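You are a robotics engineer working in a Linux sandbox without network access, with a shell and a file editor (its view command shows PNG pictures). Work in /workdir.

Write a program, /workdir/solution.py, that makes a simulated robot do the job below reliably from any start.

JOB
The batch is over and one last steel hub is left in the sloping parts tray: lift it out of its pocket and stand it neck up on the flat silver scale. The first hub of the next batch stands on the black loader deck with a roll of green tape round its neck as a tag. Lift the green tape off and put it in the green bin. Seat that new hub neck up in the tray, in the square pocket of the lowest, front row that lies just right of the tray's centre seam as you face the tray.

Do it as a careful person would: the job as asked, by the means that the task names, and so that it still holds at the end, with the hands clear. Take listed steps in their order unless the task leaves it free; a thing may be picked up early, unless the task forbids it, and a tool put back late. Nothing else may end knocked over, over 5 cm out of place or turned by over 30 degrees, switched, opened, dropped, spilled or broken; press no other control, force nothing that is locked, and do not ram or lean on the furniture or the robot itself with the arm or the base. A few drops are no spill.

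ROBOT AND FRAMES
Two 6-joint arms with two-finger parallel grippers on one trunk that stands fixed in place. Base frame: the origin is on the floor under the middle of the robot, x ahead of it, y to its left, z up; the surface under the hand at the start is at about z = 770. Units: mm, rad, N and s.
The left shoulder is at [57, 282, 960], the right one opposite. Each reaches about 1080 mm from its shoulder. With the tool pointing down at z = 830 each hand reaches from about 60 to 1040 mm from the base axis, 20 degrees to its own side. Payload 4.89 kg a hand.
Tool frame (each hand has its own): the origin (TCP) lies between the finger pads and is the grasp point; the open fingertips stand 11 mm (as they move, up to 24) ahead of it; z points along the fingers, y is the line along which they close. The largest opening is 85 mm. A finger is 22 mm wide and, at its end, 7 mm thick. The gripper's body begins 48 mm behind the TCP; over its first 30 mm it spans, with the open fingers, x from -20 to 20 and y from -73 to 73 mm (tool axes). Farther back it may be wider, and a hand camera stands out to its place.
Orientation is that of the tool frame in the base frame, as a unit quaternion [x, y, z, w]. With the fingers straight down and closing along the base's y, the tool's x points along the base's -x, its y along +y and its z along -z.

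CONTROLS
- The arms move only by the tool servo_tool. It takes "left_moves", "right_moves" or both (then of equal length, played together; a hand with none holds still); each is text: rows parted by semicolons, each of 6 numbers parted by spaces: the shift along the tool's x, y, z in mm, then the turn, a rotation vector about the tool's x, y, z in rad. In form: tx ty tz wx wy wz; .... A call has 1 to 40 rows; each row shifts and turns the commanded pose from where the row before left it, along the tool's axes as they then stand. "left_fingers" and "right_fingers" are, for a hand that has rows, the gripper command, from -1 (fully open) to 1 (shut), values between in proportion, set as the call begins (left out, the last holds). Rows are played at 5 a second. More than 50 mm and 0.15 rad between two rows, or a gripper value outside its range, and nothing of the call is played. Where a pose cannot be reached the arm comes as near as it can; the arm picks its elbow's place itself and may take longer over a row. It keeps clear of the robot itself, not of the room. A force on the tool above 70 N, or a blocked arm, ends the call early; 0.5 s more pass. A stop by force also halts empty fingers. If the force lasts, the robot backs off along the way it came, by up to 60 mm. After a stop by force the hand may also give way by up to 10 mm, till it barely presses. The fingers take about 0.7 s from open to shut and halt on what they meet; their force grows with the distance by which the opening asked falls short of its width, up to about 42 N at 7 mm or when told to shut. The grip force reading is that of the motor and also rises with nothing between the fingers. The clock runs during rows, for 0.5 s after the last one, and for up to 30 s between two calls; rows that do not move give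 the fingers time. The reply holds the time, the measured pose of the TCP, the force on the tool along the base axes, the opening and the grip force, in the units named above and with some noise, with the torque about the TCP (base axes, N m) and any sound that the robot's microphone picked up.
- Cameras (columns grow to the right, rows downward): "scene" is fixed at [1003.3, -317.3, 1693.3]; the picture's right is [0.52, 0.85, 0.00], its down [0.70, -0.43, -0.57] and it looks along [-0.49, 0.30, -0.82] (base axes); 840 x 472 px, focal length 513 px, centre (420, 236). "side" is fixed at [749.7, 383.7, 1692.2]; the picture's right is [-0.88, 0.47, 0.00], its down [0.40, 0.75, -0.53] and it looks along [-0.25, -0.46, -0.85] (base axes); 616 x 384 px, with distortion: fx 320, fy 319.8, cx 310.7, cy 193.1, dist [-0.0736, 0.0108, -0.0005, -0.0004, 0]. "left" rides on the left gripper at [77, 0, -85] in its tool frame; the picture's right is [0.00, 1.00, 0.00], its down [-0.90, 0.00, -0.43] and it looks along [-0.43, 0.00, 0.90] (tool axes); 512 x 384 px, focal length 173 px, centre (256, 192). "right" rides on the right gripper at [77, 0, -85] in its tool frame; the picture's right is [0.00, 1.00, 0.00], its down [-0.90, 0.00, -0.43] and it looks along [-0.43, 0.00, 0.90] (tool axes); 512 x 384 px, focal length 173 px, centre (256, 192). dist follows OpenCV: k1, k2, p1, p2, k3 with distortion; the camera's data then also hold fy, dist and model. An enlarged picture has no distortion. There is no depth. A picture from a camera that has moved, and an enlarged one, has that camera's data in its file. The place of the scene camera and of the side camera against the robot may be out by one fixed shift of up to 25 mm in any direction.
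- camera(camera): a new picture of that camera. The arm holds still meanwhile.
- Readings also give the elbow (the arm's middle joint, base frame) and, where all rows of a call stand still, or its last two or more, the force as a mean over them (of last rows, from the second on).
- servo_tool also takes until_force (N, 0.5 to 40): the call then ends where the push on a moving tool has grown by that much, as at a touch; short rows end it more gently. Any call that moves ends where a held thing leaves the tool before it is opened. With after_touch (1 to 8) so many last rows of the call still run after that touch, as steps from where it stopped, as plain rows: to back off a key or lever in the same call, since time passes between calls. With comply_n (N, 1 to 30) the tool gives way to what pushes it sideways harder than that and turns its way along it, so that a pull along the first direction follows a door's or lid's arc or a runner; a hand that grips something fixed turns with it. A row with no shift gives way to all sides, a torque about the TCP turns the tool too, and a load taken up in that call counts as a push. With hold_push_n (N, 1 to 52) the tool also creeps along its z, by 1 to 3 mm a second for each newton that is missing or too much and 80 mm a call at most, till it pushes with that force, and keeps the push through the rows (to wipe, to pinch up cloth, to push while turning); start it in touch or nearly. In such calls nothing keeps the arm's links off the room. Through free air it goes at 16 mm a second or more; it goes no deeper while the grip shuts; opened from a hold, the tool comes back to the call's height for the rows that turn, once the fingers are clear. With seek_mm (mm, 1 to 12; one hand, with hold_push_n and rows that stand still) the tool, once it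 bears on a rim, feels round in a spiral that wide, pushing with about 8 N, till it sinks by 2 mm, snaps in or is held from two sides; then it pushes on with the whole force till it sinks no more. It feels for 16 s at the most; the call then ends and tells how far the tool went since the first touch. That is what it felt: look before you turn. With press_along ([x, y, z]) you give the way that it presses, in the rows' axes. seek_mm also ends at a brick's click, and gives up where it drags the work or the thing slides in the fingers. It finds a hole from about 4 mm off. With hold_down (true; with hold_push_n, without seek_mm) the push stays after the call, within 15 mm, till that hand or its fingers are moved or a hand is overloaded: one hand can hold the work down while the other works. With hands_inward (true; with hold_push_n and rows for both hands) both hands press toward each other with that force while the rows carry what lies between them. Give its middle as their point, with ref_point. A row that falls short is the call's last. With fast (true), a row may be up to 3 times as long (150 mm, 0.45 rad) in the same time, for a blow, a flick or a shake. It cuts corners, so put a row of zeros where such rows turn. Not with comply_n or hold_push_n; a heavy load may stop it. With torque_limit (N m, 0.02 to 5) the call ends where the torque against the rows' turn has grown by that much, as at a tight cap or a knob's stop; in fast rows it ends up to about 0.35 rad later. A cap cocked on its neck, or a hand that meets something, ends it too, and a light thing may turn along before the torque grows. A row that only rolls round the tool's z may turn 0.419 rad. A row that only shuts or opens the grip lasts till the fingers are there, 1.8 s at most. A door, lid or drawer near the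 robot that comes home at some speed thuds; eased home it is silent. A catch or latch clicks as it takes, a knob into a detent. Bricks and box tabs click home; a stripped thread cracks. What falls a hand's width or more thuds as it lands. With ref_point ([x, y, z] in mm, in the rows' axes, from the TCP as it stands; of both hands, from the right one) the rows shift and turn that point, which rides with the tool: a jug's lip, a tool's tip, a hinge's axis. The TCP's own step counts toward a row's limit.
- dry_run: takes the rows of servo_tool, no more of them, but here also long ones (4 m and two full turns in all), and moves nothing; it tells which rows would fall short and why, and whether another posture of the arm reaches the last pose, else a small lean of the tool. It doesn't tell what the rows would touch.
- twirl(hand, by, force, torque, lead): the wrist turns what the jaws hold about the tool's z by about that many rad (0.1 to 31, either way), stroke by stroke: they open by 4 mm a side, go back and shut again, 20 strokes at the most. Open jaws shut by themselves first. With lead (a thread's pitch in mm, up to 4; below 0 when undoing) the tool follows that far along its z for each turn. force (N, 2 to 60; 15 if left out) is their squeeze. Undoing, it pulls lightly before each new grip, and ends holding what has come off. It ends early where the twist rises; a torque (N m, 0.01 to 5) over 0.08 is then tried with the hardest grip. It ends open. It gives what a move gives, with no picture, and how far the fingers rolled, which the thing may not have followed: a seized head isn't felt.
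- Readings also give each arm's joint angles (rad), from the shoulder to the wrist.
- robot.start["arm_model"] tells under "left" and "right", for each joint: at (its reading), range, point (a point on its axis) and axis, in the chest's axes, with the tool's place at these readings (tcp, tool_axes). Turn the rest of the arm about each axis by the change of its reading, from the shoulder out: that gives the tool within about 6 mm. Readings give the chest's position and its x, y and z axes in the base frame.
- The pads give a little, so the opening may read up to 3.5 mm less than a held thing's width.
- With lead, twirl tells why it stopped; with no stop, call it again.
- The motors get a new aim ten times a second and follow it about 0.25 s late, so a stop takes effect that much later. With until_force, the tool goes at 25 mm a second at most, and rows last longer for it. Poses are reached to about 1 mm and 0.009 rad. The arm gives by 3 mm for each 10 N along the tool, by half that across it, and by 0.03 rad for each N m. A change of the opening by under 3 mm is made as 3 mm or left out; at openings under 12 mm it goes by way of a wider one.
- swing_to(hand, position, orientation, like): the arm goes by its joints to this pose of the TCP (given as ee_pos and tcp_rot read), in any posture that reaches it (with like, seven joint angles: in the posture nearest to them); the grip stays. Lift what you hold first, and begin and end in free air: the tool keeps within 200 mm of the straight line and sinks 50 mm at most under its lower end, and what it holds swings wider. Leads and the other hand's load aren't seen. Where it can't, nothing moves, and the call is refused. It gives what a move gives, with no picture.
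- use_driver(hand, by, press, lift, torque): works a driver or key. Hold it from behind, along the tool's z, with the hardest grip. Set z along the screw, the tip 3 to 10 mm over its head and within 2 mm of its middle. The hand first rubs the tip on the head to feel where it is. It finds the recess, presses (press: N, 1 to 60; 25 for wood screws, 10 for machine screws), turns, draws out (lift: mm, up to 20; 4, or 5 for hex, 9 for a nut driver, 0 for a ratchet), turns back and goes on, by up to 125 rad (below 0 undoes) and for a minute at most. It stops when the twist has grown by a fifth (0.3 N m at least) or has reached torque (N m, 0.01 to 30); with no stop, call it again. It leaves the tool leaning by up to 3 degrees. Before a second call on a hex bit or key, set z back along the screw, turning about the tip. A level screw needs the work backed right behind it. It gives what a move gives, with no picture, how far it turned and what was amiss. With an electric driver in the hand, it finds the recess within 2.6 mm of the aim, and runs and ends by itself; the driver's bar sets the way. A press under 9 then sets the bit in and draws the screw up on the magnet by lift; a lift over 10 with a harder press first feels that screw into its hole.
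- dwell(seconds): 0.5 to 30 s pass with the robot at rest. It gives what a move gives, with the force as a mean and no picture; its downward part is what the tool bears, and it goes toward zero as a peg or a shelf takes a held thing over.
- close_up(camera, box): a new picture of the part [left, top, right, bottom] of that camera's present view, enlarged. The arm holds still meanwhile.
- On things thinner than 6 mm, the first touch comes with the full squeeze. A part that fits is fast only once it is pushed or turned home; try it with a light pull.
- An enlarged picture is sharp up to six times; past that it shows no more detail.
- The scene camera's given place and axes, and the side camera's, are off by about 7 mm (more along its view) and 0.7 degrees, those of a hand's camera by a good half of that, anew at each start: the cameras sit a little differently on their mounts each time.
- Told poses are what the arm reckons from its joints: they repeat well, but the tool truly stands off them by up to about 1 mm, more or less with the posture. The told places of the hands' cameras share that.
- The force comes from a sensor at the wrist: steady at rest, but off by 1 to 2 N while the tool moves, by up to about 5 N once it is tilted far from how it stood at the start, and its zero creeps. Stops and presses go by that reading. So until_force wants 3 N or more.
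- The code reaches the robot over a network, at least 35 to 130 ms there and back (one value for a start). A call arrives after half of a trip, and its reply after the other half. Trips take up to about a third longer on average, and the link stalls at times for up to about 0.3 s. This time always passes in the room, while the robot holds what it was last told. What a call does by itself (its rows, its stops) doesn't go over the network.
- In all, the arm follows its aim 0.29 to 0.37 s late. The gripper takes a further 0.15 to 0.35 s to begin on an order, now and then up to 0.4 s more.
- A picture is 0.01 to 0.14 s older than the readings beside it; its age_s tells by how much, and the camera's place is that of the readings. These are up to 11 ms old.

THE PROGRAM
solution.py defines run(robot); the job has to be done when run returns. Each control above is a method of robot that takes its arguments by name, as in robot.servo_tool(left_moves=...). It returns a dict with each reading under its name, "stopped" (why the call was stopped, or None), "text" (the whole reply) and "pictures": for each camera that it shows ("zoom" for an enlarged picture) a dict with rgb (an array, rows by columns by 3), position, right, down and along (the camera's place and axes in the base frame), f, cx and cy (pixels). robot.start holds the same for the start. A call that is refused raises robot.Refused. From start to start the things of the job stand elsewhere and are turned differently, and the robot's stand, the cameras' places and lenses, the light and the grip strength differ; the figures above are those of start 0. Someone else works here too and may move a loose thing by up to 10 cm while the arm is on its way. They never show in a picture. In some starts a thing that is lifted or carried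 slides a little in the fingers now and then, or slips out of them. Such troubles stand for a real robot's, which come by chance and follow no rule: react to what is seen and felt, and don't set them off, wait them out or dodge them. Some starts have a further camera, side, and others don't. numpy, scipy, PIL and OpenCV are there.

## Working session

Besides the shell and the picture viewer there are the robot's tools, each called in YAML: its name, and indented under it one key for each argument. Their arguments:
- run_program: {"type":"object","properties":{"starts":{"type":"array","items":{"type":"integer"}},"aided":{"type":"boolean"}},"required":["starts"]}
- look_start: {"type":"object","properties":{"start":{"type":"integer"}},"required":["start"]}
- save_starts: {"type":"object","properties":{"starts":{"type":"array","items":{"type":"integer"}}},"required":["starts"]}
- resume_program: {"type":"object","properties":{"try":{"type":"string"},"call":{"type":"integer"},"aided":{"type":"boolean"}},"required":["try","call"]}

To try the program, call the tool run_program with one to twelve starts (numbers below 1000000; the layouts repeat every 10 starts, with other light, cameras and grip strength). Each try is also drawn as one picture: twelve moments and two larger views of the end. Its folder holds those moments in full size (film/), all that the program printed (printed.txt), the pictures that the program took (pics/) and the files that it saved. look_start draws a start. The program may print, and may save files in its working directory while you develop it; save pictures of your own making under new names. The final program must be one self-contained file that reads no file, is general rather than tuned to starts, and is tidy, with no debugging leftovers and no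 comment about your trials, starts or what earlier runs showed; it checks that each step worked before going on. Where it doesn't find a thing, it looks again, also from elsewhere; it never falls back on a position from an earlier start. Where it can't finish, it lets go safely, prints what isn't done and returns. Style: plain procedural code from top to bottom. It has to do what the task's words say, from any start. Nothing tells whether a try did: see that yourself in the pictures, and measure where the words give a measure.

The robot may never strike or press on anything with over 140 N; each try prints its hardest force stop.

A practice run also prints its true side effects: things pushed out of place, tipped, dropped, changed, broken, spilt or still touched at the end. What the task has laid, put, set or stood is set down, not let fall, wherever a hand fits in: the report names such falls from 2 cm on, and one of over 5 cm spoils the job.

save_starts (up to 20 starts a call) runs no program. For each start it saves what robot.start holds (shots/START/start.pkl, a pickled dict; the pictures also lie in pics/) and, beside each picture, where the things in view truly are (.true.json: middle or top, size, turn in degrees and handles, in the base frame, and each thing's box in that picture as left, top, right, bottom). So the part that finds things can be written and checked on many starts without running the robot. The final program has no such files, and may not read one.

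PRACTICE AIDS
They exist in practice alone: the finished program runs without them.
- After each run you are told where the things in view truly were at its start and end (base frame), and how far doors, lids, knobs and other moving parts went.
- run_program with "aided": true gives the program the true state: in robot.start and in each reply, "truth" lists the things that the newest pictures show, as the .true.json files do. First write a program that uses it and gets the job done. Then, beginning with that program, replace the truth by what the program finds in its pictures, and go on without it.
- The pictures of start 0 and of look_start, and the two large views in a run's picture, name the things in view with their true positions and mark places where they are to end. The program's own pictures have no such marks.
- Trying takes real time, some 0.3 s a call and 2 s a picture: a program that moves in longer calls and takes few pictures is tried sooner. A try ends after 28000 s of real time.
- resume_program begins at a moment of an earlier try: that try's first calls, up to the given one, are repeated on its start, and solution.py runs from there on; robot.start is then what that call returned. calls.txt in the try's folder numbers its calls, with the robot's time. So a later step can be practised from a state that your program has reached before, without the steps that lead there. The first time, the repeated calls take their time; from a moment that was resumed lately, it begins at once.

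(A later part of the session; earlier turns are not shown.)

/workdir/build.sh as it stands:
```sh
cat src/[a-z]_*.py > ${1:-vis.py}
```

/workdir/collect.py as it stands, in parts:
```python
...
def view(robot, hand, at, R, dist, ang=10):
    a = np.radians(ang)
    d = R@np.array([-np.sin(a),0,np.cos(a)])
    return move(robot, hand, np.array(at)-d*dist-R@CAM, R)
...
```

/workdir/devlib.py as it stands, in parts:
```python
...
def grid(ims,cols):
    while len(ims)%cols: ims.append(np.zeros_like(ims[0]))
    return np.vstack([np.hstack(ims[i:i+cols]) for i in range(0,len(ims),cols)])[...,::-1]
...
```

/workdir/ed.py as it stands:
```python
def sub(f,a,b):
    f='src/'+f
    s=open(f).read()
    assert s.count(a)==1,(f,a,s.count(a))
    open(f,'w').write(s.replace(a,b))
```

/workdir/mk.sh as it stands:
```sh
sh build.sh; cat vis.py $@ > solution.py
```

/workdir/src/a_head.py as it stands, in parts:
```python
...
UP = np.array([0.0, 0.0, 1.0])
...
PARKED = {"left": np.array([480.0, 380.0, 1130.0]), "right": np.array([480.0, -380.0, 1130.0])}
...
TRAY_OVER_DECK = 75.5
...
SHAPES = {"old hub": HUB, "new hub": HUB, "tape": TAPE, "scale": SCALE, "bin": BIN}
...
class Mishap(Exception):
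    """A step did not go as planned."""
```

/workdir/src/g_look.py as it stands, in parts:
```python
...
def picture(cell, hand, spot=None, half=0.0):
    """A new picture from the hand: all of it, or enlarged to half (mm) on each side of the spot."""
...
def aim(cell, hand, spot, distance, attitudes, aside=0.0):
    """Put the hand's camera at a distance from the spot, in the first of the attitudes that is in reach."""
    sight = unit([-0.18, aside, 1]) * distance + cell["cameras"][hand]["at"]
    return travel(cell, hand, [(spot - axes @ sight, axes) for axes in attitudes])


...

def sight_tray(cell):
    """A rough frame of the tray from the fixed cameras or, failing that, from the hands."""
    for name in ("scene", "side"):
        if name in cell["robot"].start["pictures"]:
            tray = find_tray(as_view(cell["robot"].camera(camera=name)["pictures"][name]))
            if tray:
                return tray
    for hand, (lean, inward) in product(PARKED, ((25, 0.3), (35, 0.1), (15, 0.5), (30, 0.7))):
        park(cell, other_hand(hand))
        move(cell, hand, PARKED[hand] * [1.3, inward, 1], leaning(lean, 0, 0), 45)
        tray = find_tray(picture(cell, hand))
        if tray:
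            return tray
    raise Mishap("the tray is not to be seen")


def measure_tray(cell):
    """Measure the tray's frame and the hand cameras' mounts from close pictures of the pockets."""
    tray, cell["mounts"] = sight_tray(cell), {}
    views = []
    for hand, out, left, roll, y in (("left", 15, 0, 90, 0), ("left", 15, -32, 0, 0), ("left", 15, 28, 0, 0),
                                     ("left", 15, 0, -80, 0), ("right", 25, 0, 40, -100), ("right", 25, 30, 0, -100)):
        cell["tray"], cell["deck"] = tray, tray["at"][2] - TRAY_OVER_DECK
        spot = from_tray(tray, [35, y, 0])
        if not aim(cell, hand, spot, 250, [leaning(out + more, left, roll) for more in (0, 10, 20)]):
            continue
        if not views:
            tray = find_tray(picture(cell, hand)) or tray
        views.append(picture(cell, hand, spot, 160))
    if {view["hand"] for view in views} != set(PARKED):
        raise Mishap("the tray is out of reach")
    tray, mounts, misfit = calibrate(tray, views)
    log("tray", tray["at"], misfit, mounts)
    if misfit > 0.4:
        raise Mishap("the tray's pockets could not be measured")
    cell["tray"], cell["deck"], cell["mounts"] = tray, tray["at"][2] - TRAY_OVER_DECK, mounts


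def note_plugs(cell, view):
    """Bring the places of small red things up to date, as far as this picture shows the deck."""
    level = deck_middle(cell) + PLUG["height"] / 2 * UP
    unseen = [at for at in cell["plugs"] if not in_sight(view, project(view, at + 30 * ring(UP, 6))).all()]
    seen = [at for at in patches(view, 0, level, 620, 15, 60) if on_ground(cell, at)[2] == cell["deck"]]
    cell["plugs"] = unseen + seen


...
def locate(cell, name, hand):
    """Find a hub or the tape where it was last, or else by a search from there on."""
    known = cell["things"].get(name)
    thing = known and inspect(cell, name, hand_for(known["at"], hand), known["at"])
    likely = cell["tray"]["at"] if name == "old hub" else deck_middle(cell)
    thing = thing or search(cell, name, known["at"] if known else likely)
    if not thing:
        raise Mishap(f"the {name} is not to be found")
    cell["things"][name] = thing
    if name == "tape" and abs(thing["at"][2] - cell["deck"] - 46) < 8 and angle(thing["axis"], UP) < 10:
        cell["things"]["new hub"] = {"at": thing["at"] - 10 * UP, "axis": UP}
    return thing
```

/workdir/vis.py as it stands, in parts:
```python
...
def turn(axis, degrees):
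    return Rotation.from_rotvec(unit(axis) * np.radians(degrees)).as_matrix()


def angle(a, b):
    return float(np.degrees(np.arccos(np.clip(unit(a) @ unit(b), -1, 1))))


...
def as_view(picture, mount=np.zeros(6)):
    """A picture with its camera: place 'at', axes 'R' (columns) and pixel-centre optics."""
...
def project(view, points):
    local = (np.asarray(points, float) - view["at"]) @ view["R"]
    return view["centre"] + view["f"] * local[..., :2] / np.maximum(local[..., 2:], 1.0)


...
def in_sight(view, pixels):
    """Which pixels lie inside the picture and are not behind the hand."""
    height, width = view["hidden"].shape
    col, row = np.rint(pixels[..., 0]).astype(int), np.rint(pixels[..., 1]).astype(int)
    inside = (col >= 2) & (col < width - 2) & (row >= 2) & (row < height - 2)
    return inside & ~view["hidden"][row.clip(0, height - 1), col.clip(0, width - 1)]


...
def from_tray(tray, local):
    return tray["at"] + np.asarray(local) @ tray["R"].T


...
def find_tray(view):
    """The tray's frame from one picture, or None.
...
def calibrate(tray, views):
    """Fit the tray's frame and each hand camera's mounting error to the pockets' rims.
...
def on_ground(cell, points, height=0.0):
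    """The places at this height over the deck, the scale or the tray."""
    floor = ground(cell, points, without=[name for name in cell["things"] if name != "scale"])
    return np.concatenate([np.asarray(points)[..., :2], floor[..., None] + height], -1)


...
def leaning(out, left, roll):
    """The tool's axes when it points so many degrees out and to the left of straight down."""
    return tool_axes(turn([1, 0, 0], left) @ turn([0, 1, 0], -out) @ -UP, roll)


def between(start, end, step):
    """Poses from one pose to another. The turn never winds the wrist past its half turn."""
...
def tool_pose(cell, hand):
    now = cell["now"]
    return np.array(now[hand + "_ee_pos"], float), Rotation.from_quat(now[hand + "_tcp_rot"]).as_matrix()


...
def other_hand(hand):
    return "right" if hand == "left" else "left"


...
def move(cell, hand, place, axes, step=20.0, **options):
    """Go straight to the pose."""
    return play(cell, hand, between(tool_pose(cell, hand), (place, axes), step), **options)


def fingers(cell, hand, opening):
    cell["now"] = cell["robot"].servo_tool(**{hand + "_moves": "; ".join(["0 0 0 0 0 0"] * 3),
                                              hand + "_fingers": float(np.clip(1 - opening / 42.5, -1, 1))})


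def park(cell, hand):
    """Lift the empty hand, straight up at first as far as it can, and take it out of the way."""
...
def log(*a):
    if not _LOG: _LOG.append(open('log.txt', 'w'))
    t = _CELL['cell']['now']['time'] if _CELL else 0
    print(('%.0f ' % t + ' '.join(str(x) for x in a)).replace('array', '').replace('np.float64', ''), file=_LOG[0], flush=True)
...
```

run_program:
  starts: [24,27,29,30,26]

```text
start 24: the program ran to its end; ended at 58 s after 44 calls; force stops 0; side effects: none; picture: runs/014_start24/film.png
truly, at the start (base frame, mm): steel hub middle [827.0, 266.0, 866.0], turned 180.0 degrees; parts scale pan top [528.0, 180.0, 788.0], turned -90.0 degrees; insulating tape middle [560.0, -30.0, 816.0], turned -90.0 degrees; green parts bin middle [467.0, -381.0, 810.0], turned 81.0 degrees; steel hub middle [560.0, -30.0, 806.0], turned -90.0 degrees; middle front tray pocket top [839.0, 54.0, 832.0], turned -46.0 degrees; parts scale middle [510.0, 180.0, 779.0], turned -90.0 degrees; parts scale tare button middle [424.0, 125.0, 789.0], slid to -0.0 (shut 0.0, open 2.0); red bore plug middle [480.0, 360.0, 787.0], turned -90.0 degrees
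truly, at the end (base frame, mm): steel hub middle [827.0, 266.0, 866.0], turned 180.0 degrees; parts scale pan top [528.0, 180.0, 788.0], turned -90.0 degrees; insulating tape middle [560.0, -30.0, 816.0], turned -90.0 degrees; green parts bin middle [467.0, -381.0, 810.0], turned 81.0 degrees; steel hub middle [560.0, -30.0, 806.0], turned -90.0 degrees; middle front tray pocket top [839.0, 54.0, 832.0], turned -46.0 degrees; parts scale tare button middle [424.0, 125.0, 789.0], slid to -0.0 (shut 0.0, open 2.0); red bore plug middle [480.0, 360.0, 787.0], turned -90.0 degrees; parts scale middle [510.0, 180.0, 779.0], turned -90.0 degrees
truly, parts that move: parts scale tare button slides from 0 (shut) to 2 (open) mm: -0 at the start, -0 to -0 on the way, -0 at the end

start 27: the program ran to its end; ended at 59 s after 45 calls; force stops 0; side effects: none; picture: runs/014_start27/film.png
truly, at the start (base frame, mm): steel hub middle [877.0, 266.0, 866.0], turned -180.0 degrees; parts scale pan top [578.0, 180.0, 788.0], turned -90.0 degrees; insulating tape middle [610.0, -30.0, 816.0], turned -90.0 degrees; green parts bin middle [686.0, -244.0, 810.0], turned 105.0 degrees; steel hub middle [610.0, -30.0, 806.0], turned -90.0 degrees; middle front tray pocket top [889.0, 54.0, 832.0], turned -46.0 degrees; parts scale middle [560.0, 180.0, 779.0], turned -90.0 degrees; parts scale tare button middle [474.0, 125.0, 789.0], slid to -0.0 (shut 0.0, open 2.0); red bore plug middle [530.0, 360.0, 787.0], turned -90.0 degrees
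truly, at the end (base frame, mm): steel hub middle [877.0, 266.0, 866.0], turned -180.0 degrees; parts scale pan top [578.0, 180.0, 788.0], turned -90.0 degrees; insulating tape middle [610.0, -30.0, 816.0], turned -90.0 degrees; green parts bin middle [686.0, -244.0, 810.0], turned 105.0 degrees; steel hub middle [610.0, -30.0, 806.0], turned -90.0 degrees; middle front tray pocket top [889.0, 54.0, 832.0], turned -46.0 degrees; parts scale tare button middle [474.0, 125.0, 789.0], slid to -0.0 (shut 0.0, open 2.0); parts scale middle [560.0, 180.0, 779.0], turned -90.0 degrees; red bore plug middle [530.0, 360.0, 787.0], turned -90.0 degrees
truly, parts that move: parts scale tare button slides from 0 (shut) to 2 (open) mm: -0 at the start, -0 to -0 on the way, -0 at the end

start 29: the program ran to its end; ended at 56 s after 44 calls; force stops 0; side effects: none; picture: runs/014_start29/film.png
truly, at the start (base frame, mm): steel hub middle [827.0, 316.0, 866.0], turned -180.0 degrees; parts scale pan top [528.0, 230.0, 788.0], turned -90.0 degrees; insulating tape middle [560.0, 20.0, 816.0], turned -90.0 degrees; green parts bin middle [491.0, -162.0, 810.0], turned -44.0 degrees; steel hub middle [560.0, 20.0, 806.0], turned -90.0 degrees; middle front tray pocket top [839.0, 104.0, 832.0], turned -46.0 degrees; parts scale middle [510.0, 230.0, 779.0], turned -90.0 degrees; parts scale tare button middle [424.0, 175.0, 789.0], slid to -0.0 (shut 0.0, open 2.0); red bore plug middle [480.0, 410.0, 787.0], turned -90.0 degrees
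truly, at the end (base frame, mm): steel hub middle [827.0, 316.0, 866.0], turned -180.0 degrees; parts scale pan top [528.0, 230.0, 788.0], turned -90.0 degrees; insulating tape middle [560.0, 20.0, 816.0], turned -90.0 degrees; green parts bin middle [491.0, -162.0, 810.0], turned -44.0 degrees; steel hub middle [560.0, 20.0, 806.0], turned -90.0 degrees; middle front tray pocket top [839.0, 104.0, 832.0], turned -46.0 degrees; parts scale tare button middle [424.0, 175.0, 789.0], slid to -0.0 (shut 0.0, open 2.0); parts scale middle [510.0, 230.0, 779.0], turned -90.0 degrees; red bore plug middle [480.0, 410.0, 787.0], turned -90.0 degrees
truly, parts that move: parts scale tare button slides from 0 (shut) to 2 (open) mm: -0 at the start, -0 to -0 on the way, -0 at the end

start 30: the program ran to its end; ended at 57 s after 44 calls; force stops 0; side effects: none; picture: runs/014_start30/film.png
truly, at the start (base frame, mm): steel hub middle [777.0, 266.0, 866.0], turned 180.0 degrees; parts scale pan top [478.0, 180.0, 788.0], turned -90.0 degrees; insulating tape middle [510.0, -30.0, 816.0], turned -90.0 degrees; green parts bin middle [572.0, -376.0, 810.0], turned -178.0 degrees; steel hub middle [510.0, -30.0, 806.0], turned -90.0 degrees; middle front tray pocket top [789.0, 54.0, 832.0], turned -46.0 degrees; parts scale middle [460.0, 180.0, 779.0], turned -90.0 degrees; red bore plug middle [430.0, 360.0, 787.0], turned -90.0 degrees; parts scale tare button middle [374.0, 125.0, 789.0], slid to -0.0 (shut 0.0, open 2.0)
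truly, at the end (base frame, mm): steel hub middle [777.0, 266.0, 866.0], turned 180.0 degrees; parts scale pan top [478.0, 180.0, 788.0], turned -90.0 degrees; insulating tape middle [510.0, -30.0, 816.0], turned -90.0 degrees; green parts bin middle [572.0, -376.0, 810.0], turned -178.0 degrees; steel hub middle [510.0, -30.0, 806.0], turned -90.0 degrees; middle front tray pocket top [789.0, 54.0, 832.0], turned -46.0 degrees; parts scale tare button middle [374.0, 125.0, 789.0], slid to -0.0 (shut 0.0, open 2.0); parts scale middle [460.0, 180.0, 779.0], turned -90.0 degrees; red bore plug middle [430.0, 360.0, 787.0], turned -90.0 degrees
truly, parts that move: parts scale tare button slides from 0 (shut) to 2 (open) mm: -0 at the start, -0 to -0 on the way, -0 at the end

start 26: the program ran to its end; ended at 58 s after 44 calls; force stops 0; side effects: none; picture: runs/014_start26/film.png
truly, at the start (base frame, mm): steel hub middle [827.0, 266.0, 866.0], turned -180.0 degrees; parts scale pan top [528.0, 180.0, 788.0], turned -90.0 degrees; insulating tape middle [560.0, -30.0, 816.0], turned -90.0 degrees; green parts bin middle [638.0, -375.0, 810.0], turned -22.0 degrees; steel hub middle [560.0, -30.0, 806.0], turned -90.0 degrees; middle front tray pocket top [839.0, 54.0, 832.0], turned -46.0 degrees; red bore plug middle [480.0, 360.0, 787.0], turned -90.0 degrees; parts scale middle [510.0, 180.0, 779.0], turned -90.0 degrees; parts scale tare button middle [424.0, 125.0, 789.0], slid to -0.0 (shut 0.0, open 2.0)
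truly, at the end (base frame, mm): steel hub middle [827.0, 266.0, 866.0], turned -180.0 degrees; parts scale pan top [528.0, 180.0, 788.0], turned -90.0 degrees; insulating tape middle [560.0, -30.0, 816.0], turned -90.0 degrees; green parts bin middle [638.0, -375.0, 810.0], turned -22.0 degrees; steel hub middle [560.0, -30.0, 806.0], turned -90.0 degrees; middle front tray pocket top [839.0, 54.0, 832.0], turned -46.0 degrees; parts scale tare button middle [424.0, 125.0, 789.0], slid to -0.0 (shut 0.0, open 2.0); red bore plug middle [480.0, 360.0, 787.0], turned -90.0 degrees; parts scale middle [510.0, 180.0, 779.0], turned -90.0 degrees
truly, parts that move: parts scale tare button slides from 0 (shut) to 2 (open) mm: -0 at the start, -0 to -0 on the way, -0 at the end
```

```bash
cd /workdir && for d in runs/014*; do grep -v -E "survey|borne" $d/log.txt | sed "s/'at': //; s/'axis': //; s/'score': //" | cut -c1-95; done; cp runs/014_start24/film/0[2-5]*.png /tmp/ ; python - <<'E'
import cv2,glob,numpy as np
F=sorted(glob.glob('/workdir/runs/014_start27/film/*.png'))[1:7]
I=[cv2.resize(cv2.imread(f),(533,300)) for f in F]
cv2.imwrite('/workdir/v/a.png',np.vstack([np.hstack(I[:3]),np.hstack(I[3:])]))
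E
```

```text
30 tray [835.95 109.52 845.89] 0.27606227845739345 {'left': ([ 3.04,  1.06, -0.52, -0.  ,  0.  
30 [([481.39, 360.53, 787.89])]
44 inspect tape left {([560.69, -29.84, 817.19]), ([-0.02,  0.  ,  1.  ]), 0.5503154800648001}
58 inspect tape right {([561.04, -30.25, 816.41]), ([-0.02, -0.  ,  1.  ]), 0.5335812596830188}
31 tray [834.71 110.54 845.6 ] 0.177819237167532 {'left': ([-3.75, -0.21, -1.22, -0.  ,  0.  , 
31 [([479.28, 360.33, 787.6 ]), ([707.71, 365.16, 787.6 ])]
44 inspect tape left {([559.92, -29.51, 816.  ]), ([-0.04,  0.02,  1.  ]), 0.498058154219385}
58 inspect tape right {([559.46, -29.44, 816.62]), ([-0.01,  0.  ,  1.  ]), 0.6177307849503856}
31 tray [885.97 109.   845.34] 0.22961912874492937 {'left': ([ 0.83,  0.69, -3.22, -0.  ,  0.  
31 [([530.87, 359.07, 787.34])]
45 inspect tape left {([610.78, -31.05, 816.24]), ([-0.03,  0.01,  1.  ]), 0.5818902112807838}
58 inspect tape right {([610.47, -31.17, 816.56]), ([-0.02,  0.  ,  1.  ]), 0.6094924483750592}
30 tray [834.81 158.65 845.15] 0.21991436320955415 {'left': ([ 2.22,  0.36,  3.05,  0.  ,  0.01
30 [([478.86, 408.66, 787.15])]
42 inspect tape left {([559.75,  18.54, 815.83]), ([-0.03,  0.01,  1.  ]), 0.5108432350609099}
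56 inspect tape right {([560.12,  18.11, 816.17]), ([-0.04,  0.02,  1.  ]), 0.48812263701389874
30 tray [785.99 109.69 845.82] 0.1590697760213588 {'left': ([ 0.28,  0.13,  6.2 , -0.01,  0.  ,
30 [([430.79, 360.12, 787.82]), ([641.99, 341.36, 787.82])]
43 inspect tape left {([510.72, -30.01, 817.  ]), ([-0.01,  0.  ,  1.  ]), 0.6339105200180827}
56 inspect tape right {([510.83, -30.11, 816.36]), ([-0.02, -0.  ,  1.  ]), 0.5308679250567025}
```

View /workdir/v/a.png

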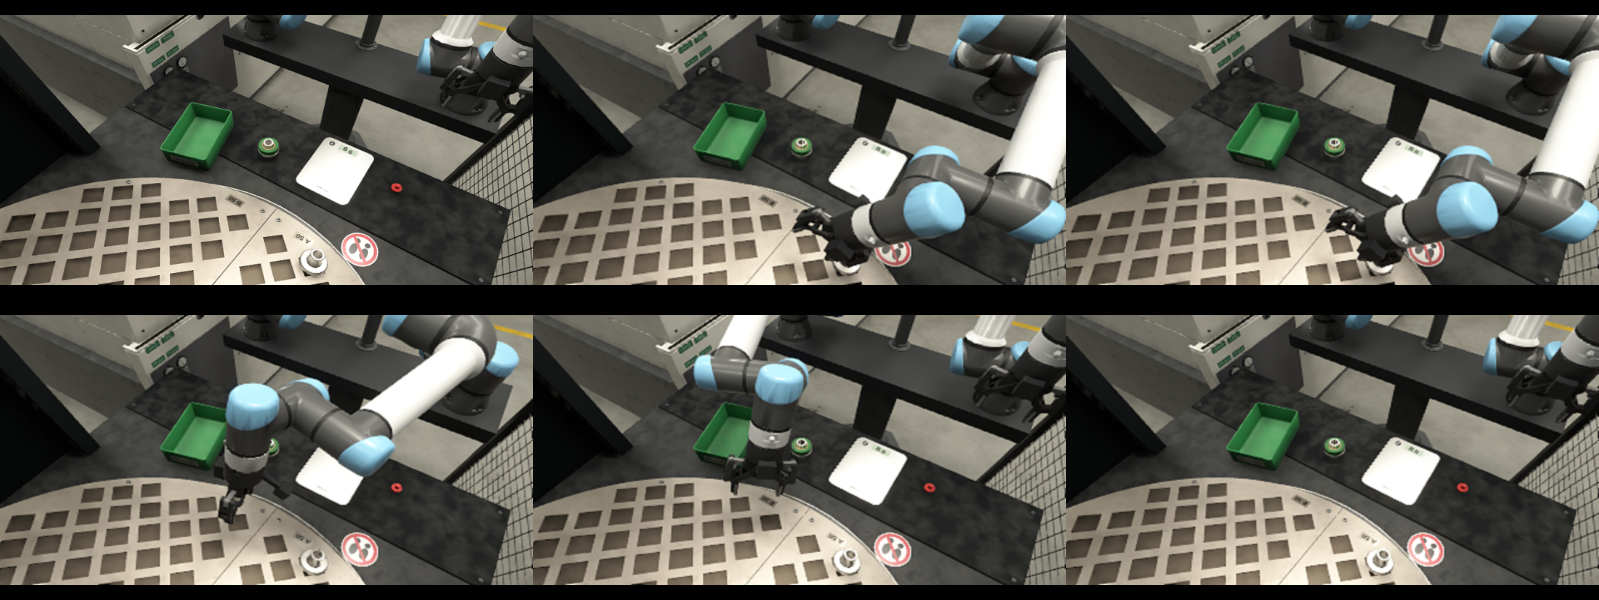

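```bash
cd /workdir && python - <<'E'
from ed import sub
s=open('src/g_look.py').read()
a=s.index('def sight_tray'); b=s.index('def note_plugs')
s=s[:a]+'''def sightings(cell):
    """Rough frames of the tray: from the fixed cameras, then from the hands in several poses."""
    for name in ("scene", "side"):
        if name in cell["robot"].start["pictures"]:
            yield find_tray(as_view(cell["robot"].camera(camera=name)["pictures"][name]))
    for (out, inward), hand in product(((25, 0.3), (35, 0.1), (15, 0.5), (30, 0.7)), PARKED):
        park(cell, other_hand(hand))
        move(cell, hand, PARKED[hand] * [1.3, inward, 1], leaning(out, 0, 0), 45)
        yield find_tray(picture(cell, hand))


def measure_tray(cell, tray):
    """Measure the tray's frame and the hand cameras' mounts from close pictures. False if that fails."""
    views = []
    for hand, out, left, roll, y in (("left", 15, 0, 90, 0), ("left", 15, -32, 0, 0), ("left", 15, 28, 0, 0),
                                     ("left", 15, 0, -80, 0), ("right", 25, 0, 40, -100), ("right", 25, 30, 0, -100)):
        cell["tray"], cell["deck"] = tray, tray["at"][2] - TRAY_OVER_DECK
        spot = from_tray(tray, [35, y, 0])
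        if aim(cell, hand, spot, 250, [leaning(out + more, left, roll) for more in (0, 10, 20)]):
            if not views:
                tray = find_tray(picture(cell, hand)) or tray
            views.append(picture(cell, hand, spot, 160))
    if len(views) < 4 or {view["hand"] for view in views} != set(PARKED):
        return False
    tray, mounts, misfit = calibrate(tray, views)
    log("tray", tray["at"], misfit, mounts)
    if misfit < 0.45:
        cell.update(tray=tray, deck=tray["at"][2] - TRAY_OVER_DECK, mounts=mounts)
    return misfit < 0.45


'''+s[b:]
open('src/g_look.py','w').write(s)
sub('g_look.py','''    measure_tray(cell)
''','''    if not any(tray and measure_tray(cell, tray) for tray in sightings(cell)):
        raise Mishap("the tray's pockets could not be measured")
''')
sub('g_look.py','''    cell["things"][name] = thing
''','''    if angle(thing["axis"], UP) < 4:
        thing["axis"] = UP
    cell["things"][name] = thing
''')
E
cat > tests/drop.py <<'E'


import fcntl, json
with open('/workdir/scen.txt', 'r+') as _f:
    fcntl.flock(_f, fcntl.LOCK_EX)
    _lines = _f.read().splitlines()
    _f.seek(0); _f.truncate(); _f.write('\n'.join(_lines[1:] + _lines[:1]))
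SCEN = json.loads(_lines[0])
_play, _carry, _G = play, carry, []
def carry(cell, at, attitudes):
    here = cell["things"][cell["load"]["name"]]["at"]
    _G[:] = [tool_pose(cell, cell["load"]["hand"])[0], np.linalg.norm((at - here)[:2])]
    try: _carry(cell, at, attitudes)
    finally: _G[:] = []
def play(cell, hand, path, **options):
    load = cell["load"]
    if load and load["name"] in SCEN and _G and _G[1] > 100:
        f, up, tilt = SCEN[load["name"]]
        d = np.array([np.linalg.norm((p - _G[0])[:2]) for p, _ in path])
        if d[-1] >= f * _G[1]:
            SCEN.pop(load["name"])
            print('drop', load["name"], f, up, tilt)
            _play(cell, hand, path[:int(np.argmax(d >= f * _G[1])) + 1])
            place, axes = tool_pose(cell, hand)
            if up or tilt:
                _play(cell, hand, between((place, axes), (place + up * UP, turn([1, 0, 0], tilt) @ axes), 20))
            fingers(cell, hand, 85)
            place, axes = tool_pose(cell, hand)
            log("DROPPED", load["name"], place)
            cell["things"][load["name"]]["at"] = on_ground(cell, place, SHAPES[load["name"]]["heights"][0])
            cell["load"] = None
            raise Mishap("injected")
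    return _play(cell, hand, path, **options)
E
cat > scen.txt <<'E'
{"old hub":[0.15,0,0],"tape":[0.03,0,0],"new hub":[0.5,0,0]}
{"old hub":[0.07,0,0],"tape":[0.12,0,0],"new hub":[0.7,0,0]}
{"old hub":[0.23,0,0],"tape":[0.5,0,60],"new hub":[0.82,0,0]}
{"old hub":[0.55,0,0],"tape":[0.2,0,0],"new hub":[0.95,0,0]}
E
sh mk.sh tests/drop.py
cat > sum.sh <<'E'
for d in runs/$1*; do echo == $d; grep -E "DROP|MISHAP|inspect|ways|seated|pocket" $d/log.txt | grep -v -E "'score': 0\.[0-3]" | sed "s/'at': //; s/'axis': //; s/, 'score'.*//; s/inspect //; s/[][(){]//g; s/  */ /g" | cut -c1-90 | grep -A${2:-3} -E "DROP|MISHAP" | grep -v -E "injected|^--"; done
E
```

```text
(no output)
```

run_program:
  starts: [30,33,37,35]

```text
start 30: the program ran to its end; ended at 410 s after 267 calls; force stops 0; side effects: none; picture: runs/015_start30/film.png
truly, at the start (base frame, mm): steel hub middle [777.0, 266.0, 866.0], turned 180.0 degrees; parts scale pan top [478.0, 180.0, 788.0], turned -90.0 degrees; insulating tape middle [510.0, -30.0, 816.0], turned -90.0 degrees; green parts bin middle [572.0, -376.0, 810.0], turned -178.0 degrees; steel hub middle [510.0, -30.0, 806.0], turned -90.0 degrees; middle front tray pocket top [789.0, 54.0, 832.0], turned -46.0 degrees; parts scale middle [460.0, 180.0, 779.0], turned -90.0 degrees; red bore plug middle [430.0, 360.0, 787.0], turned -90.0 degrees; parts scale tare button middle [374.0, 125.0, 789.0], slid to -0.0 (shut 0.0, open 2.0)
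truly, at the end (base frame, mm): steel hub middle [479.0, 182.0, 824.0], turned 180.0 degrees; parts scale pan top [478.0, 180.0, 788.0], turned -90.0 degrees; insulating tape middle [575.0, -375.0, 783.0], turned 108.0 degrees; green parts bin middle [572.0, -376.0, 810.0], turned -178.0 degrees; steel hub middle [780.0, 54.0, 867.0], turned -97.0 degrees; middle front tray pocket top [789.0, 54.0, 832.0], turned -46.0 degrees; red bore plug middle [430.0, 360.0, 787.0], turned -90.0 degrees; parts scale middle [460.0, 180.0, 779.0], turned -90.0 degrees; parts scale tare button middle [374.0, 125.0, 789.0], slid to -0.0 (shut 0.0, open 2.0)
truly, parts that move: parts scale tare button slides from 0 (shut) to 2 (open) mm: -0 at the start, -0 to -0 on the way, -0 at the end
drop old hub 0.15 0 0
Starting over with the old hub: injected
drop tape 0.03 0 0
Starting over with the tape: injected
drop new hub 0.5 0 0
Starting over with the new hub: injected
Starting over with the new hub: the new hub is no longer where it was
The job is done.

start 33: the program ran to its end; ended at 1130 s after 602 calls; force stops 0; side effects: none; picture: runs/015_start33/film.png
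truly, at the start (base frame, mm): steel hub middle [827.0, 266.0, 866.0], turned 180.0 degrees; parts scale pan top [528.0, 180.0, 788.0], turned -90.0 degrees; insulating tape middle [560.0, -30.0, 816.0], turned -90.0 degrees; green parts bin middle [504.0, -290.0, 810.0], turned 62.0 degrees; steel hub middle [560.0, -30.0, 806.0], turned -90.0 degrees; middle front tray pocket top [839.0, 54.0, 832.0], turned -46.0 degrees; red bore plug middle [480.0, 360.0, 787.0], turned -90.0 degrees; parts scale tare button middle [424.0, 125.0, 789.0], slid to -0.0 (shut 0.0, open 2.0)
truly, at the end (base frame, mm): steel hub middle [530.0, 181.0, 824.0], turned -158.0 degrees; parts scale pan top [528.0, 180.0, 788.0], turned -90.0 degrees; insulating tape middle [511.0, -301.0, 805.0], turned -30.0 degrees; green parts bin middle [504.0, -298.0, 810.0], turned 60.0 degrees; steel hub middle [830.0, 55.0, 867.0], turned -89.0 degrees; middle front tray pocket top [839.0, 54.0, 832.0], turned -46.0 degrees; red bore plug middle [480.0, 360.0, 787.0], turned -90.0 degrees; parts scale middle [510.0, 180.0, 779.0], turned -90.0 degrees; parts scale tare button middle [424.0, 125.0, 789.0], slid to -0.0 (shut 0.0, open 2.0)
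truly, parts that move: parts scale tare button slides from 0 (shut) to 2 (open) mm: -0 at the start, -0 to -0 on the way, -0 at the end
drop old hub 0.23 0 0
Starting over with the old hub: injected
Starting over with the old hub: the right arm was stopped (stopped in row 9 (right hand): the arm was blocked (forearm on something outside); the commanded pose is now the measured one)
Starting over with the old hub: the right arm was stopped (stopped in row 9 (right hand): the arm was blocked (forearm on something outside); the commanded pose is now the measured one)
Starting over with the old hub: the left arm was stopped (stopped in row 11 (left hand): the arm was blocked (forearm on something outside); the commanded pose is now the measured one)
drop tape 0.5 0 60
Starting over with the tape: injected
drop new hub 0.82 0 0
Starting over with the new hub: injected
The job is done.

start 37: the program ran to its end; ended at 567 s after 343 calls; force stops 0; side effects: none; picture: runs/015_start37/film.png
truly, at the start (base frame, mm): steel hub middle [877.0, 266.0, 866.0], turned 180.0 degrees; parts scale pan top [578.0, 180.0, 788.0], turned -90.0 degrees; insulating tape middle [610.0, -30.0, 816.0], turned -90.0 degrees; green parts bin middle [686.0, -244.0, 810.0], turned 105.0 degrees; steel hub middle [610.0, -30.0, 806.0], turned -90.0 degrees; middle front tray pocket top [889.0, 54.0, 832.0], turned -46.0 degrees; parts scale middle [560.0, 180.0, 779.0], turned -90.0 degrees; parts scale tare button middle [474.0, 125.0, 789.0], slid to -0.0 (shut 0.0, open 2.0); red bore plug middle [530.0, 360.0, 787.0], turned -90.0 degrees
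truly, at the end (base frame, mm): steel hub middle [575.0, 181.0, 824.0], turned -180.0 degrees; parts scale pan top [578.0, 180.0, 788.0], turned -90.0 degrees; insulating tape middle [686.0, -249.0, 783.0], turned 56.0 degrees; green parts bin middle [687.0, -250.0, 810.0], turned 103.0 degrees; steel hub middle [708.0, -129.0, 804.0], turned -19.0 degrees; middle front tray pocket top [889.0, 54.0, 832.0], turned -46.0 degrees; red bore plug middle [530.0, 360.0, 787.0], turned -90.0 degrees; parts scale middle [560.0, 180.0, 779.0], turned -90.0 degrees; parts scale tare button middle [474.0, 125.0, 789.0], slid to -0.0 (shut 0.0, open 2.0)
truly, parts that move: parts scale tare button slides from 0 (shut) to 2 (open) mm: -0 at the start, -0 to -0 on the way, -0 at the end
drop old hub 0.07 0 0
Starting over with the old hub: injected
drop tape 0.12 0 0
Starting over with the tape: injected
drop new hub 0.7 0 0
Starting over with the new hub: injected
Starting over with the new hub: the fingers met something on the way to the new hub
Starting over with the new hub: the fingers met something on the way to the new hub
Starting over with the new hub: the fingers met something on the way to the new hub
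Starting over with the new hub: the fingers met something on the way to the new hub
Starting over with the new hub: the fingers met something on the way to the new hub
Starting over with the new hub: the fingers met something on the way to the new hub
Starting over with the new hub: the fingers met something on the way to the new hub
Starting over with the new hub: the fingers met something on the way to the new hub
Starting over with the new hub: the fingers met something on the way to the new hub
Stopped: the fingers met something on the way to the new hub
Not done: seat the new hub in its pocket

start 35: the program ran to its end; ended at 526 s after 484 calls; force stops 0; side effects: none; picture: runs/015_start35/film.png
truly, at the start (base frame, mm): steel hub middle [827.0, 266.0, 866.0], turned 180.0 degrees; parts scale pan top [528.0, 180.0, 788.0], turned -90.0 degrees; insulating tape middle [560.0, -30.0, 816.0], turned -90.0 degrees; green parts bin middle [572.0, -261.0, 810.0], turned 64.0 degrees; steel hub middle [560.0, -30.0, 806.0], turned -90.0 degrees; middle front tray pocket top [839.0, 54.0, 832.0], turned -46.0 degrees; red bore plug middle [480.0, 360.0, 787.0], turned -90.0 degrees
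truly, at the end (base frame, mm): steel hub middle [526.0, 181.0, 824.0], turned 179.0 degrees; parts scale pan top [528.0, 180.0, 788.0], turned -90.0 degrees; insulating tape middle [571.0, -257.0, 783.0], turned 78.0 degrees; green parts bin middle [572.0, -261.0, 810.0], turned 64.0 degrees; steel hub middle [837.0, 54.0, 876.0], turned -92.0 degrees; middle front tray pocket top [839.0, 54.0, 832.0], turned -46.0 degrees; red bore plug middle [480.0, 360.0, 787.0], turned -90.0 degrees; parts scale middle [510.0, 180.0, 779.0], turned -90.0 degrees; parts scale tare button middle [424.0, 125.0, 789.0], slid to -0.0 (shut 0.0, open 2.0)
truly, parts that move: parts scale tare button slides from 0 (shut) to 2 (open) mm: -0 at the start, -0 to -0 on the way, -0 at the end
drop old hub 0.55 0 0
Starting over with the old hub: injected
Starting over with the old hub: the old hub is no longer where it was
drop tape 0.2 0 0
Starting over with the tape: injected
drop new hub 0.95 0 0
Starting over with the new hub: injected
Starting over with the new hub: no hand can get at the new hub
Starting over with the new hub: no hand can get at the new hub
Starting over with the new hub: no hand can get at the new hub
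Starting over with the new hub: no hand can get at the new hub
Starting over with the new hub: no hand can get at the new hub
Starting over with the new hub: no hand can get at the new hub
Starting over with the new hub: no hand can get at the new hub
Starting over with the new hub: no hand can get at the new hub
Starting over with the new hub: no hand can get at the new hub
Stopped: no hand can get at the new hub
Not done: seat the new hub in its pocket
```

```bash
cd /workdir && sh sum.sh 015_start33 4 | head -60; sh sum.sh 015_start37 2 | head -20;  sh sum.sh 015_start35 2 | head -22
```

```text
== runs/015_start33
84 DROPPED old hub 744.2 245.6 903.8
315 MISHAP the right arm was stopped stopped in row 9 right hand: the arm was blocked fore
536 MISHAP the right arm was stopped stopped in row 9 right hand: the arm was blocked fore
672 MISHAP the left arm was stopped stopped in row 11 left hand: the arm was blocked forea
810 old hub left 524.39, 485.15, 805.16, 0.1 , 0.93, 0.35
810 ways 20
855 old hub left 530.56, 516.61, 806.94, 0.01, 0. , 1. 
855 ways 14
942 DROPPED tape 527.9 -168.7 887.3
976 tape left 545.18, -90.99, 801.32, 0.45, 0.89, -0. 
976 ways 2
1026 tape right 509.17, -301.3 , 803.75, 0.5 , 0.87, 0. 
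1036 new hub left 559.14, -29.43, 806.38, 0., -0., 1.
1063 DROPPED new hub 785.2 45.1 913. 
1076 new hub left 788.78, 44.79, 870.75, -0.25, -0. , 0.97
1076 ways 14
1102 pocket 18.249151598258365 -0.5, -0.2, -4.1
1114 new hub left 828.68, 54.73, 866.4 , -0.25, -0. , 0.97
== runs/015_start37
86 DROPPED old hub 829.1 255.7 912.1
103 old hub left 833.24, 255.19, 868.91, -0.26, 0. , 0.97
103 ways 14
188 DROPPED tape 621.2 -62.8 887.4
205 tape right 641.5 , -137.09, 780.54, -0.01, 0.01, 1. 
205 ways 9
294 DROPPED new hub 806.5 34.5 907.3
333 new hub right 709.15, -123.78, 804.76, -0.43, -0.83, 0.36
333 ways 5
345 MISHAP the fingers met something on the way to the new hub
360 new hub right 707.6 , -124.69, 804.53, -0.33, -0.87, 0.36
360 ways 6
372 MISHAP the fingers met something on the way to the new hub
386 new hub right 707.09, -124.08, 804.19, -0.34, -0.87, 0.36
386 ways 6
398 MISHAP the fingers met something on the way to the new hub
412 new hub right 707.02, -125.62, 804.2 , -0.34, -0.87, 0.36
412 ways 6
423 MISHAP the fingers met something on the way to the new hub
== runs/015_start35
92 DROPPED old hub 642.8 214.5 869.7
109 old hub left 671.14, 214.57, 806.76, 0.01, -0. , 1. 
109 ways 14
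117 MISHAP the old hub is no longer where it was
135 old hub left 671.21, 145.23, 806.34, 0.02, -0.01, 1. 
135 ways 14
221 DROPPED tape 561.6 -83.2 887.8
238 tape right 560.1 , -79.03, 800.02, 0.02, -0.79, 0.61
238 ways 3
334 DROPPED new hub 814.1 53.5 924.4
349 new hub left 835.8 , 53.66, 875.48, 0.24, 0.01, 0.97
349 ways 14
357 MISHAP no hand can get at the new hub
369 new hub left 835.75, 53.65, 875.65, 0.25, 0.01, 0.97
369 ways 14
377 MISHAP no hand can get at the new hub
389 new hub left 835.76, 53.54, 875.61, 0.25, 0.01, 0.97
389 ways 14
397 MISHAP no hand can get at the new hub
409 new hub left 835.92, 53.47, 875.46, 0.25, 0.01, 0.97
409 ways 14
```

View /workdir/runs/015_start33/film.png

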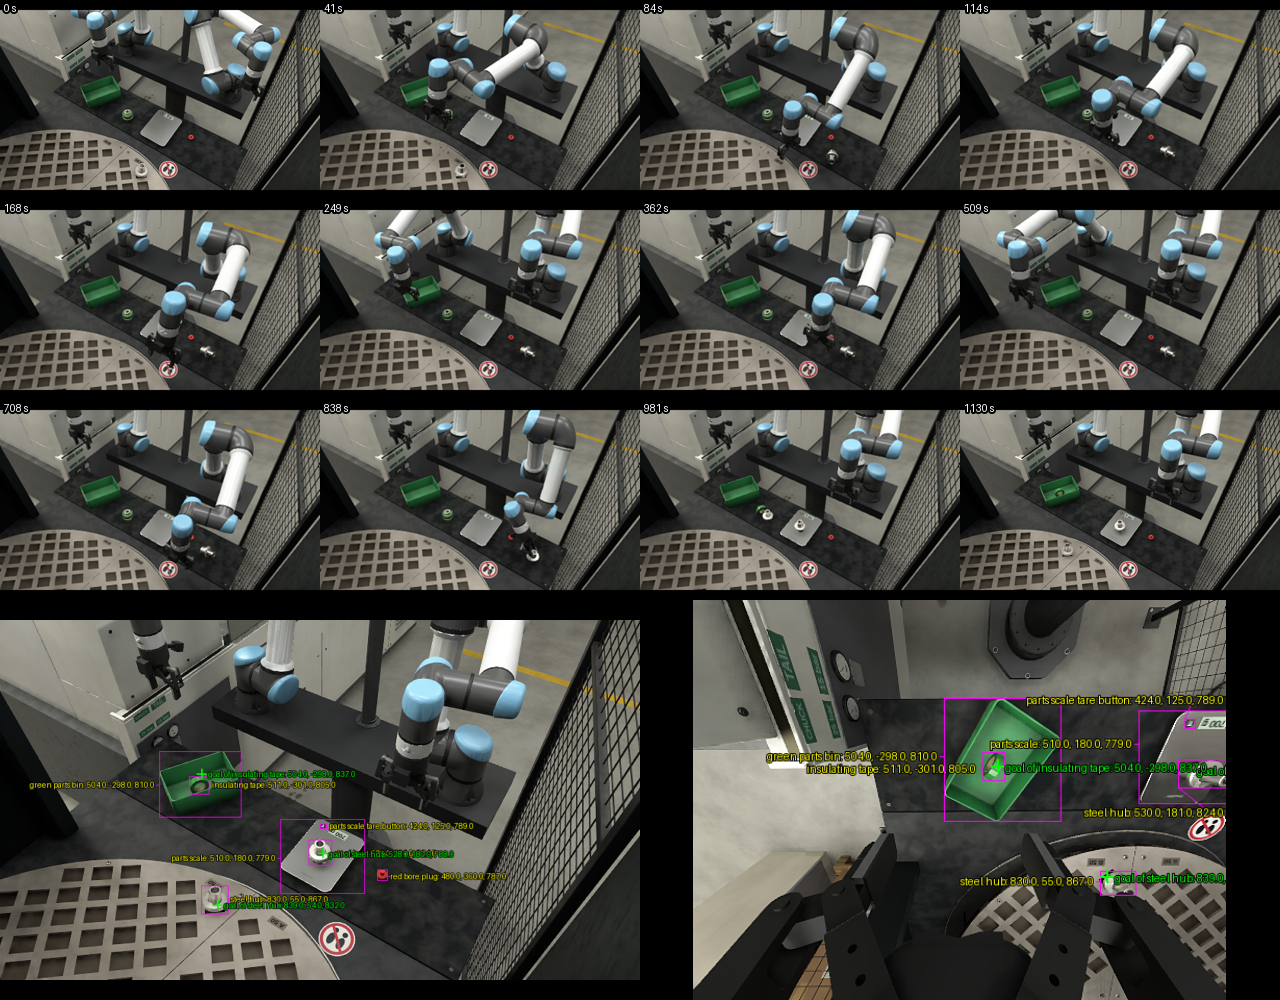

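```bash
cd /workdir && grep -E "lookout|MISHAP|inspect" runs/015_start33/log.txt | sed "s/'at': //; s/'axis': //; s/'score': //; s/[][(){]//g; s/  */ /g; s/\.[0-9]*,/,/g; s/old hub//" | cut -c1-150 | awk '$1>84 && $1<320 || ($1>640 && $1<812)' | cut -c1-125; cat > t11.py <<'E'
from devlib import *
V=[v for v in views('015_start33') if v['half']==175]
p=np.array([524.39, 485.15, 805.16]); ims=[]
for v in V[1:14]:
    q=project(v,p)
    if in_sight(v,q):
        print(v['time'],v['spot'],q); ims.append(v['rgb'])
cv2.imwrite('v/a.png',grid(ims,3))
E
python t11.py
```

```text
101 inspect  left 713, 311, 818, 0, 0, -0.9 , 0.19940764073015252}
105 lookout  744.2 245.6 778.22 704, 325, 838, 0, 699.2 , 328, 795, 0, 715, 332, 781, 0, 715, 360, 774, 0.23
119 inspect  left 697, 324, 834, 0, 0, -0, 0.26152564254993016}
123 lookout  674.15 380.03 769.22 693, 353, 829, 0, 693, 342, 793, 0, 695. , 367, 795, 0, 716, 362, 773, 0.28
137 inspect  left 704, 348, 768, 0, -0, -0, 0.2773316073711369}
141 lookout  674.15 110.03 769.22 699, 315, 814, 0, 712, 326, 795, 0, 738, 125, 813, 0, 736, 95, 819, 0.2
155 inspect  left 704, 348, 772, 0, -0, -0, 0.29193945197028415}
163 inspect  left 705, 330.7 , 806, 0, 0, -0, 0.26601552681539126}
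168 lookout  884.15 380.03 858.84 956, 223, 928, 0, 1010, 266, 927, 0, 867, 243, 932, 0, 952, 247, 922, 0.16
179 lookout  884.15 110.03 858.16 968.8 , -92, 914, 0, 958, 304, 928, 0, 943, -80, 912, 0, 894, -41, 930, 0.18
190 lookout  1054.15 260.03 904.22 1045, 403, 967, 0, 1144, 414, 972, 0, 1118, 52, 944, 0, 1109, 460, 955, 0.27
204 lookout  464.15 380.03 769.22 523, 485, 804, 0, 523, 485, 804, 0, 340, 509, 793, 0, 352, 511, 776, 0.25
220 inspect  left 308, 502, 848, -0, -0, -0, 0.2308948934958302}
225 lookout  464.15 110.03 787.22 666.3 , 326, 799, 0, 407, 182, 792, 0, 676, 341.9 , 803, 0, 595, -74, 782, 0.15
241 inspect  left 697, 366.1 , 809, 0, -0, -0.9 , 0.21837916040227606}
249 lookout  674.15 -159.97 769.22 745, -11, 824, 0, 769, -153, 806, 0, 759.6 , -132, 805, 0, 761, -125, 797, 0.12
262 lookout  1054.15 -39.97 903.48 1101, 158.5 , 954, 0, 1189, -222, 939, 0, 1011, -145, 930, 0, 983, -136, 950.5 , 0.26
280 lookout  884.15 -159.97 857.49 956, -3, 928, 0, 914, -304, 820, 0, 906, -306, 842, 0, 859, -261, 883, 0.12
292 lookout  464.15 -159.97 769.22 591, -251, 797, 0, 555.5 , -54, 814, 0, 579, -245, 790, 0, 561, -235, 819, 0.12
304 lookout  674.15 -429.97 769.22 610, -326, 819, 0, 613, -315, 773, 0, 606, -334, 808, 0, 799, -225, 805.5 , 0.11
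315 MISHAP the right arm was stopped stopped in row 9 right hand: the arm was blocked forearm on something outside; the comma
647 lookout  1054.15 260.03 904.22 1046, 403, 966, 0, 1145, 415, 971, 0, 1111, 60, 954, 0, 1116, 326, 989, 0.2
659 lookout  464.15 380.03 769.22 523, 485, 804, 0, 523, 485, 804.8 , 0, 341, 518, 785, 0, 362, 501, 795, 0.26
672 MISHAP the left arm was stopped stopped in row 11 left hand: the arm was blocked forearm on something outside; the comman
689 inspect  left 704, 311, 814, -0, 0, -0, 0.18947739841400632}
693 lookout  744.2 245.6 778.22 704, 325, 837, 0, 698, 328, 825, 0, 715, 360, 774, 0, 695, 330, 827, 0.28
704 inspect  left 695, 324, 828.8 , 0, 0, -0, 0.25513004817320506}
711 inspect  left 697, 324, 834, 0, 0, -0, 0.2590564495067849}
714 lookout  674.15 380.03 769.22 689, 353, 828.4 , 0, 696, 367.8 , 795.1 , 0, 693.1 , 342, 794, 0, 717, 361, 771, 0.27
723 lookout  674.15 110.03 769.22 703, 313, 809, 0, 713.6 , 330, 789, 0, 737, 124, 814, 0, 739, 94, 811, 0.25
735 inspect  left 704, 348, 772, 0, -0, -0, 0.2832663225733406}
743 inspect  left 698, 327, 813, -0.1 , 0, -0, 0.19861060706685926}
748 lookout  884.15 380.03 858.84 948, 228, 939, 0, 925, 169, 898, 0, 871, 241, 874, 0, 1013.4 , 265, 924, 0.22
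760 lookout  884.15 110.03 858.16 966, -90.3 , 916, 0, 963, 307, 920, 0, 864, -52, 891. , 0, 894.9 , -27, 899, 0.18
771 lookout  1054.15 260.03 904.22 1046, 403, 966, 0, 1146.4 , 409, 973, 0, 1111, 60, 954, 0, 1110.1 , 460, 954, 0.27
784 lookout  464.15 380.03 769.22 522, 485, 805.1 , 0, 522, 485, 805.1 , 0, 339, 513, 790, 0, 354, 509, 783.2 , 0.25
801 inspect  left 308, 503, 861, -0, -0, -0, 0.29033735395477334}
810 inspect  left 524, 485, 805, 0.1 , 0, 0, 0.5389306608106088}
204.3 [464.15 380.03 769.22] [372.54 273.58]
```

View /workdir/v/a.png

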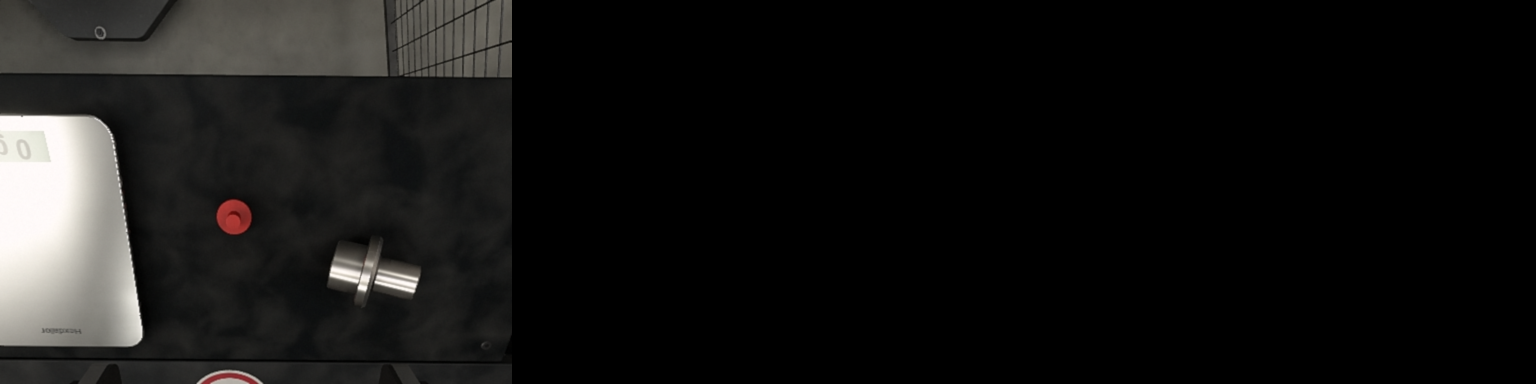

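```bash
cd /workdir && awk '($2>300 && $2<317) || ($2>658 && $2<674)' runs/015_start33/calls.txt | tr '\n' ';'; cat > tests/q.py <<'E'


def run(robot):
    s = robot.start
    for h in PARKED:
        print(h, s[h + "_ee_pos"], s[h + "_tcp_rot"], s[h + "_elbow"], s[h + "_joint angles"])
    for c in ("scene", "side", "left", "right"):
        try: cv2.imwrite(c + ".png", robot.camera(camera=c)["pictures"][c]["rgb"][..., ::-1])
        except Exception as e: pass
E
sh mk.sh tests/q.py; python - <<'E'
import pickle
s=pickle.load(open('/workdir/shots/0/start.pkl','rb')) if __import__('os').path.exists('/workdir/shots/0/start.pkl') else None
print(s['arm_model'] if s else __import__('os').listdir('/workdir/shots'))
E
```

```text
153 300.9 s dry_run;154 304.2 s servo_tool;155 304.3 s close_up;156 312.1 s dry_run;157 315.1 s servo_tool;308 659.3 s servo_tool;309 659.4 s close_up;310 668.8 s dry_run;311 672.2 s servo_tool;{'left': {'at': [0.02199, -0.1419, 0.0, 1.64986, 1.50936, 1.56992, 0.02356], 'range': [[-2.96706, 2.96706], [-1.65806, 1.95477], [0.0, 0.0], [0.03491, 2.86234], [-1.15192, 4.76475], [-2.96706, 2.96706], [-3.05433, 3.05433]], 'point': [[60.0, 420.0, 0.0], [57.0, 282.0, 0.0], [57.0, 282.0, 0.0], [-0.2, 414.3, 420.7], [390.9, 405.7, 445.3], [388.1, 278.7, 445.3], [488.2, 276.4, 345.5]], 'axis': [[0.0, 0.0, -1.0], [0.022, 0.9998, 0.0], [0.0, 0.0, 0.0], [0.022, 0.9998, 0.0], [-0.022, -0.9998, 0.0], [0.9998, -0.022, 0.0014], [-0.0014, 0.0008, 1.0]], 'slides': [False, False, False, False, False, False, False], 'tcp': [488.4, 276.3, 203.4], 'tool_axes': [[-1.0, -0.0014, -0.0014], [-0.0014, 1.0, -0.0008], [0.0014, -0.0008, -1.0]]}, 'right': {'at': [0.18762, 0.02758, 0.0, 1.69524, 1.72264, 1.5701, 0.18762], 'range': [[-2.96706, 2.96706], [-1.65806, 1.95477], [0.0, 0.0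], [0.03491, 2.86234], [-1.15192, 4.76475], [-2.96706, 2.96706], [-3.05433, 3.05433]], 'point': [[60.0, -420.0, 0.0], [34.3, -284.4, 0.0], [34.3, -284.4, 0.0], [70.2, -410.9, 424.8], [450.9, -338.7, 365.4], [427.2, -213.9, 365.4], [525.5, -195.2, 265.4]], 'axis': [[0.0, 0.0, 1.0], [-0.1865, 0.9825, 0.0], [0.0, 0.0, 0.0], [-0.1865, 0.9825, 0.0], [0.1865, -0.9825, 0.0], [-0.9825, -0.1865, 0.0002], [-0.0004, 0.0006, -1.0]], 'slides': [False, False, False, False, False, False, False], 'tcp': [525.4, -195.1, 123.4], 'tool_axes': [[-1.0, 0.0, 0.0004], [0.0, 1.0, 0.0006], [-0.0004, 0.0006, -1.0]]}}
```

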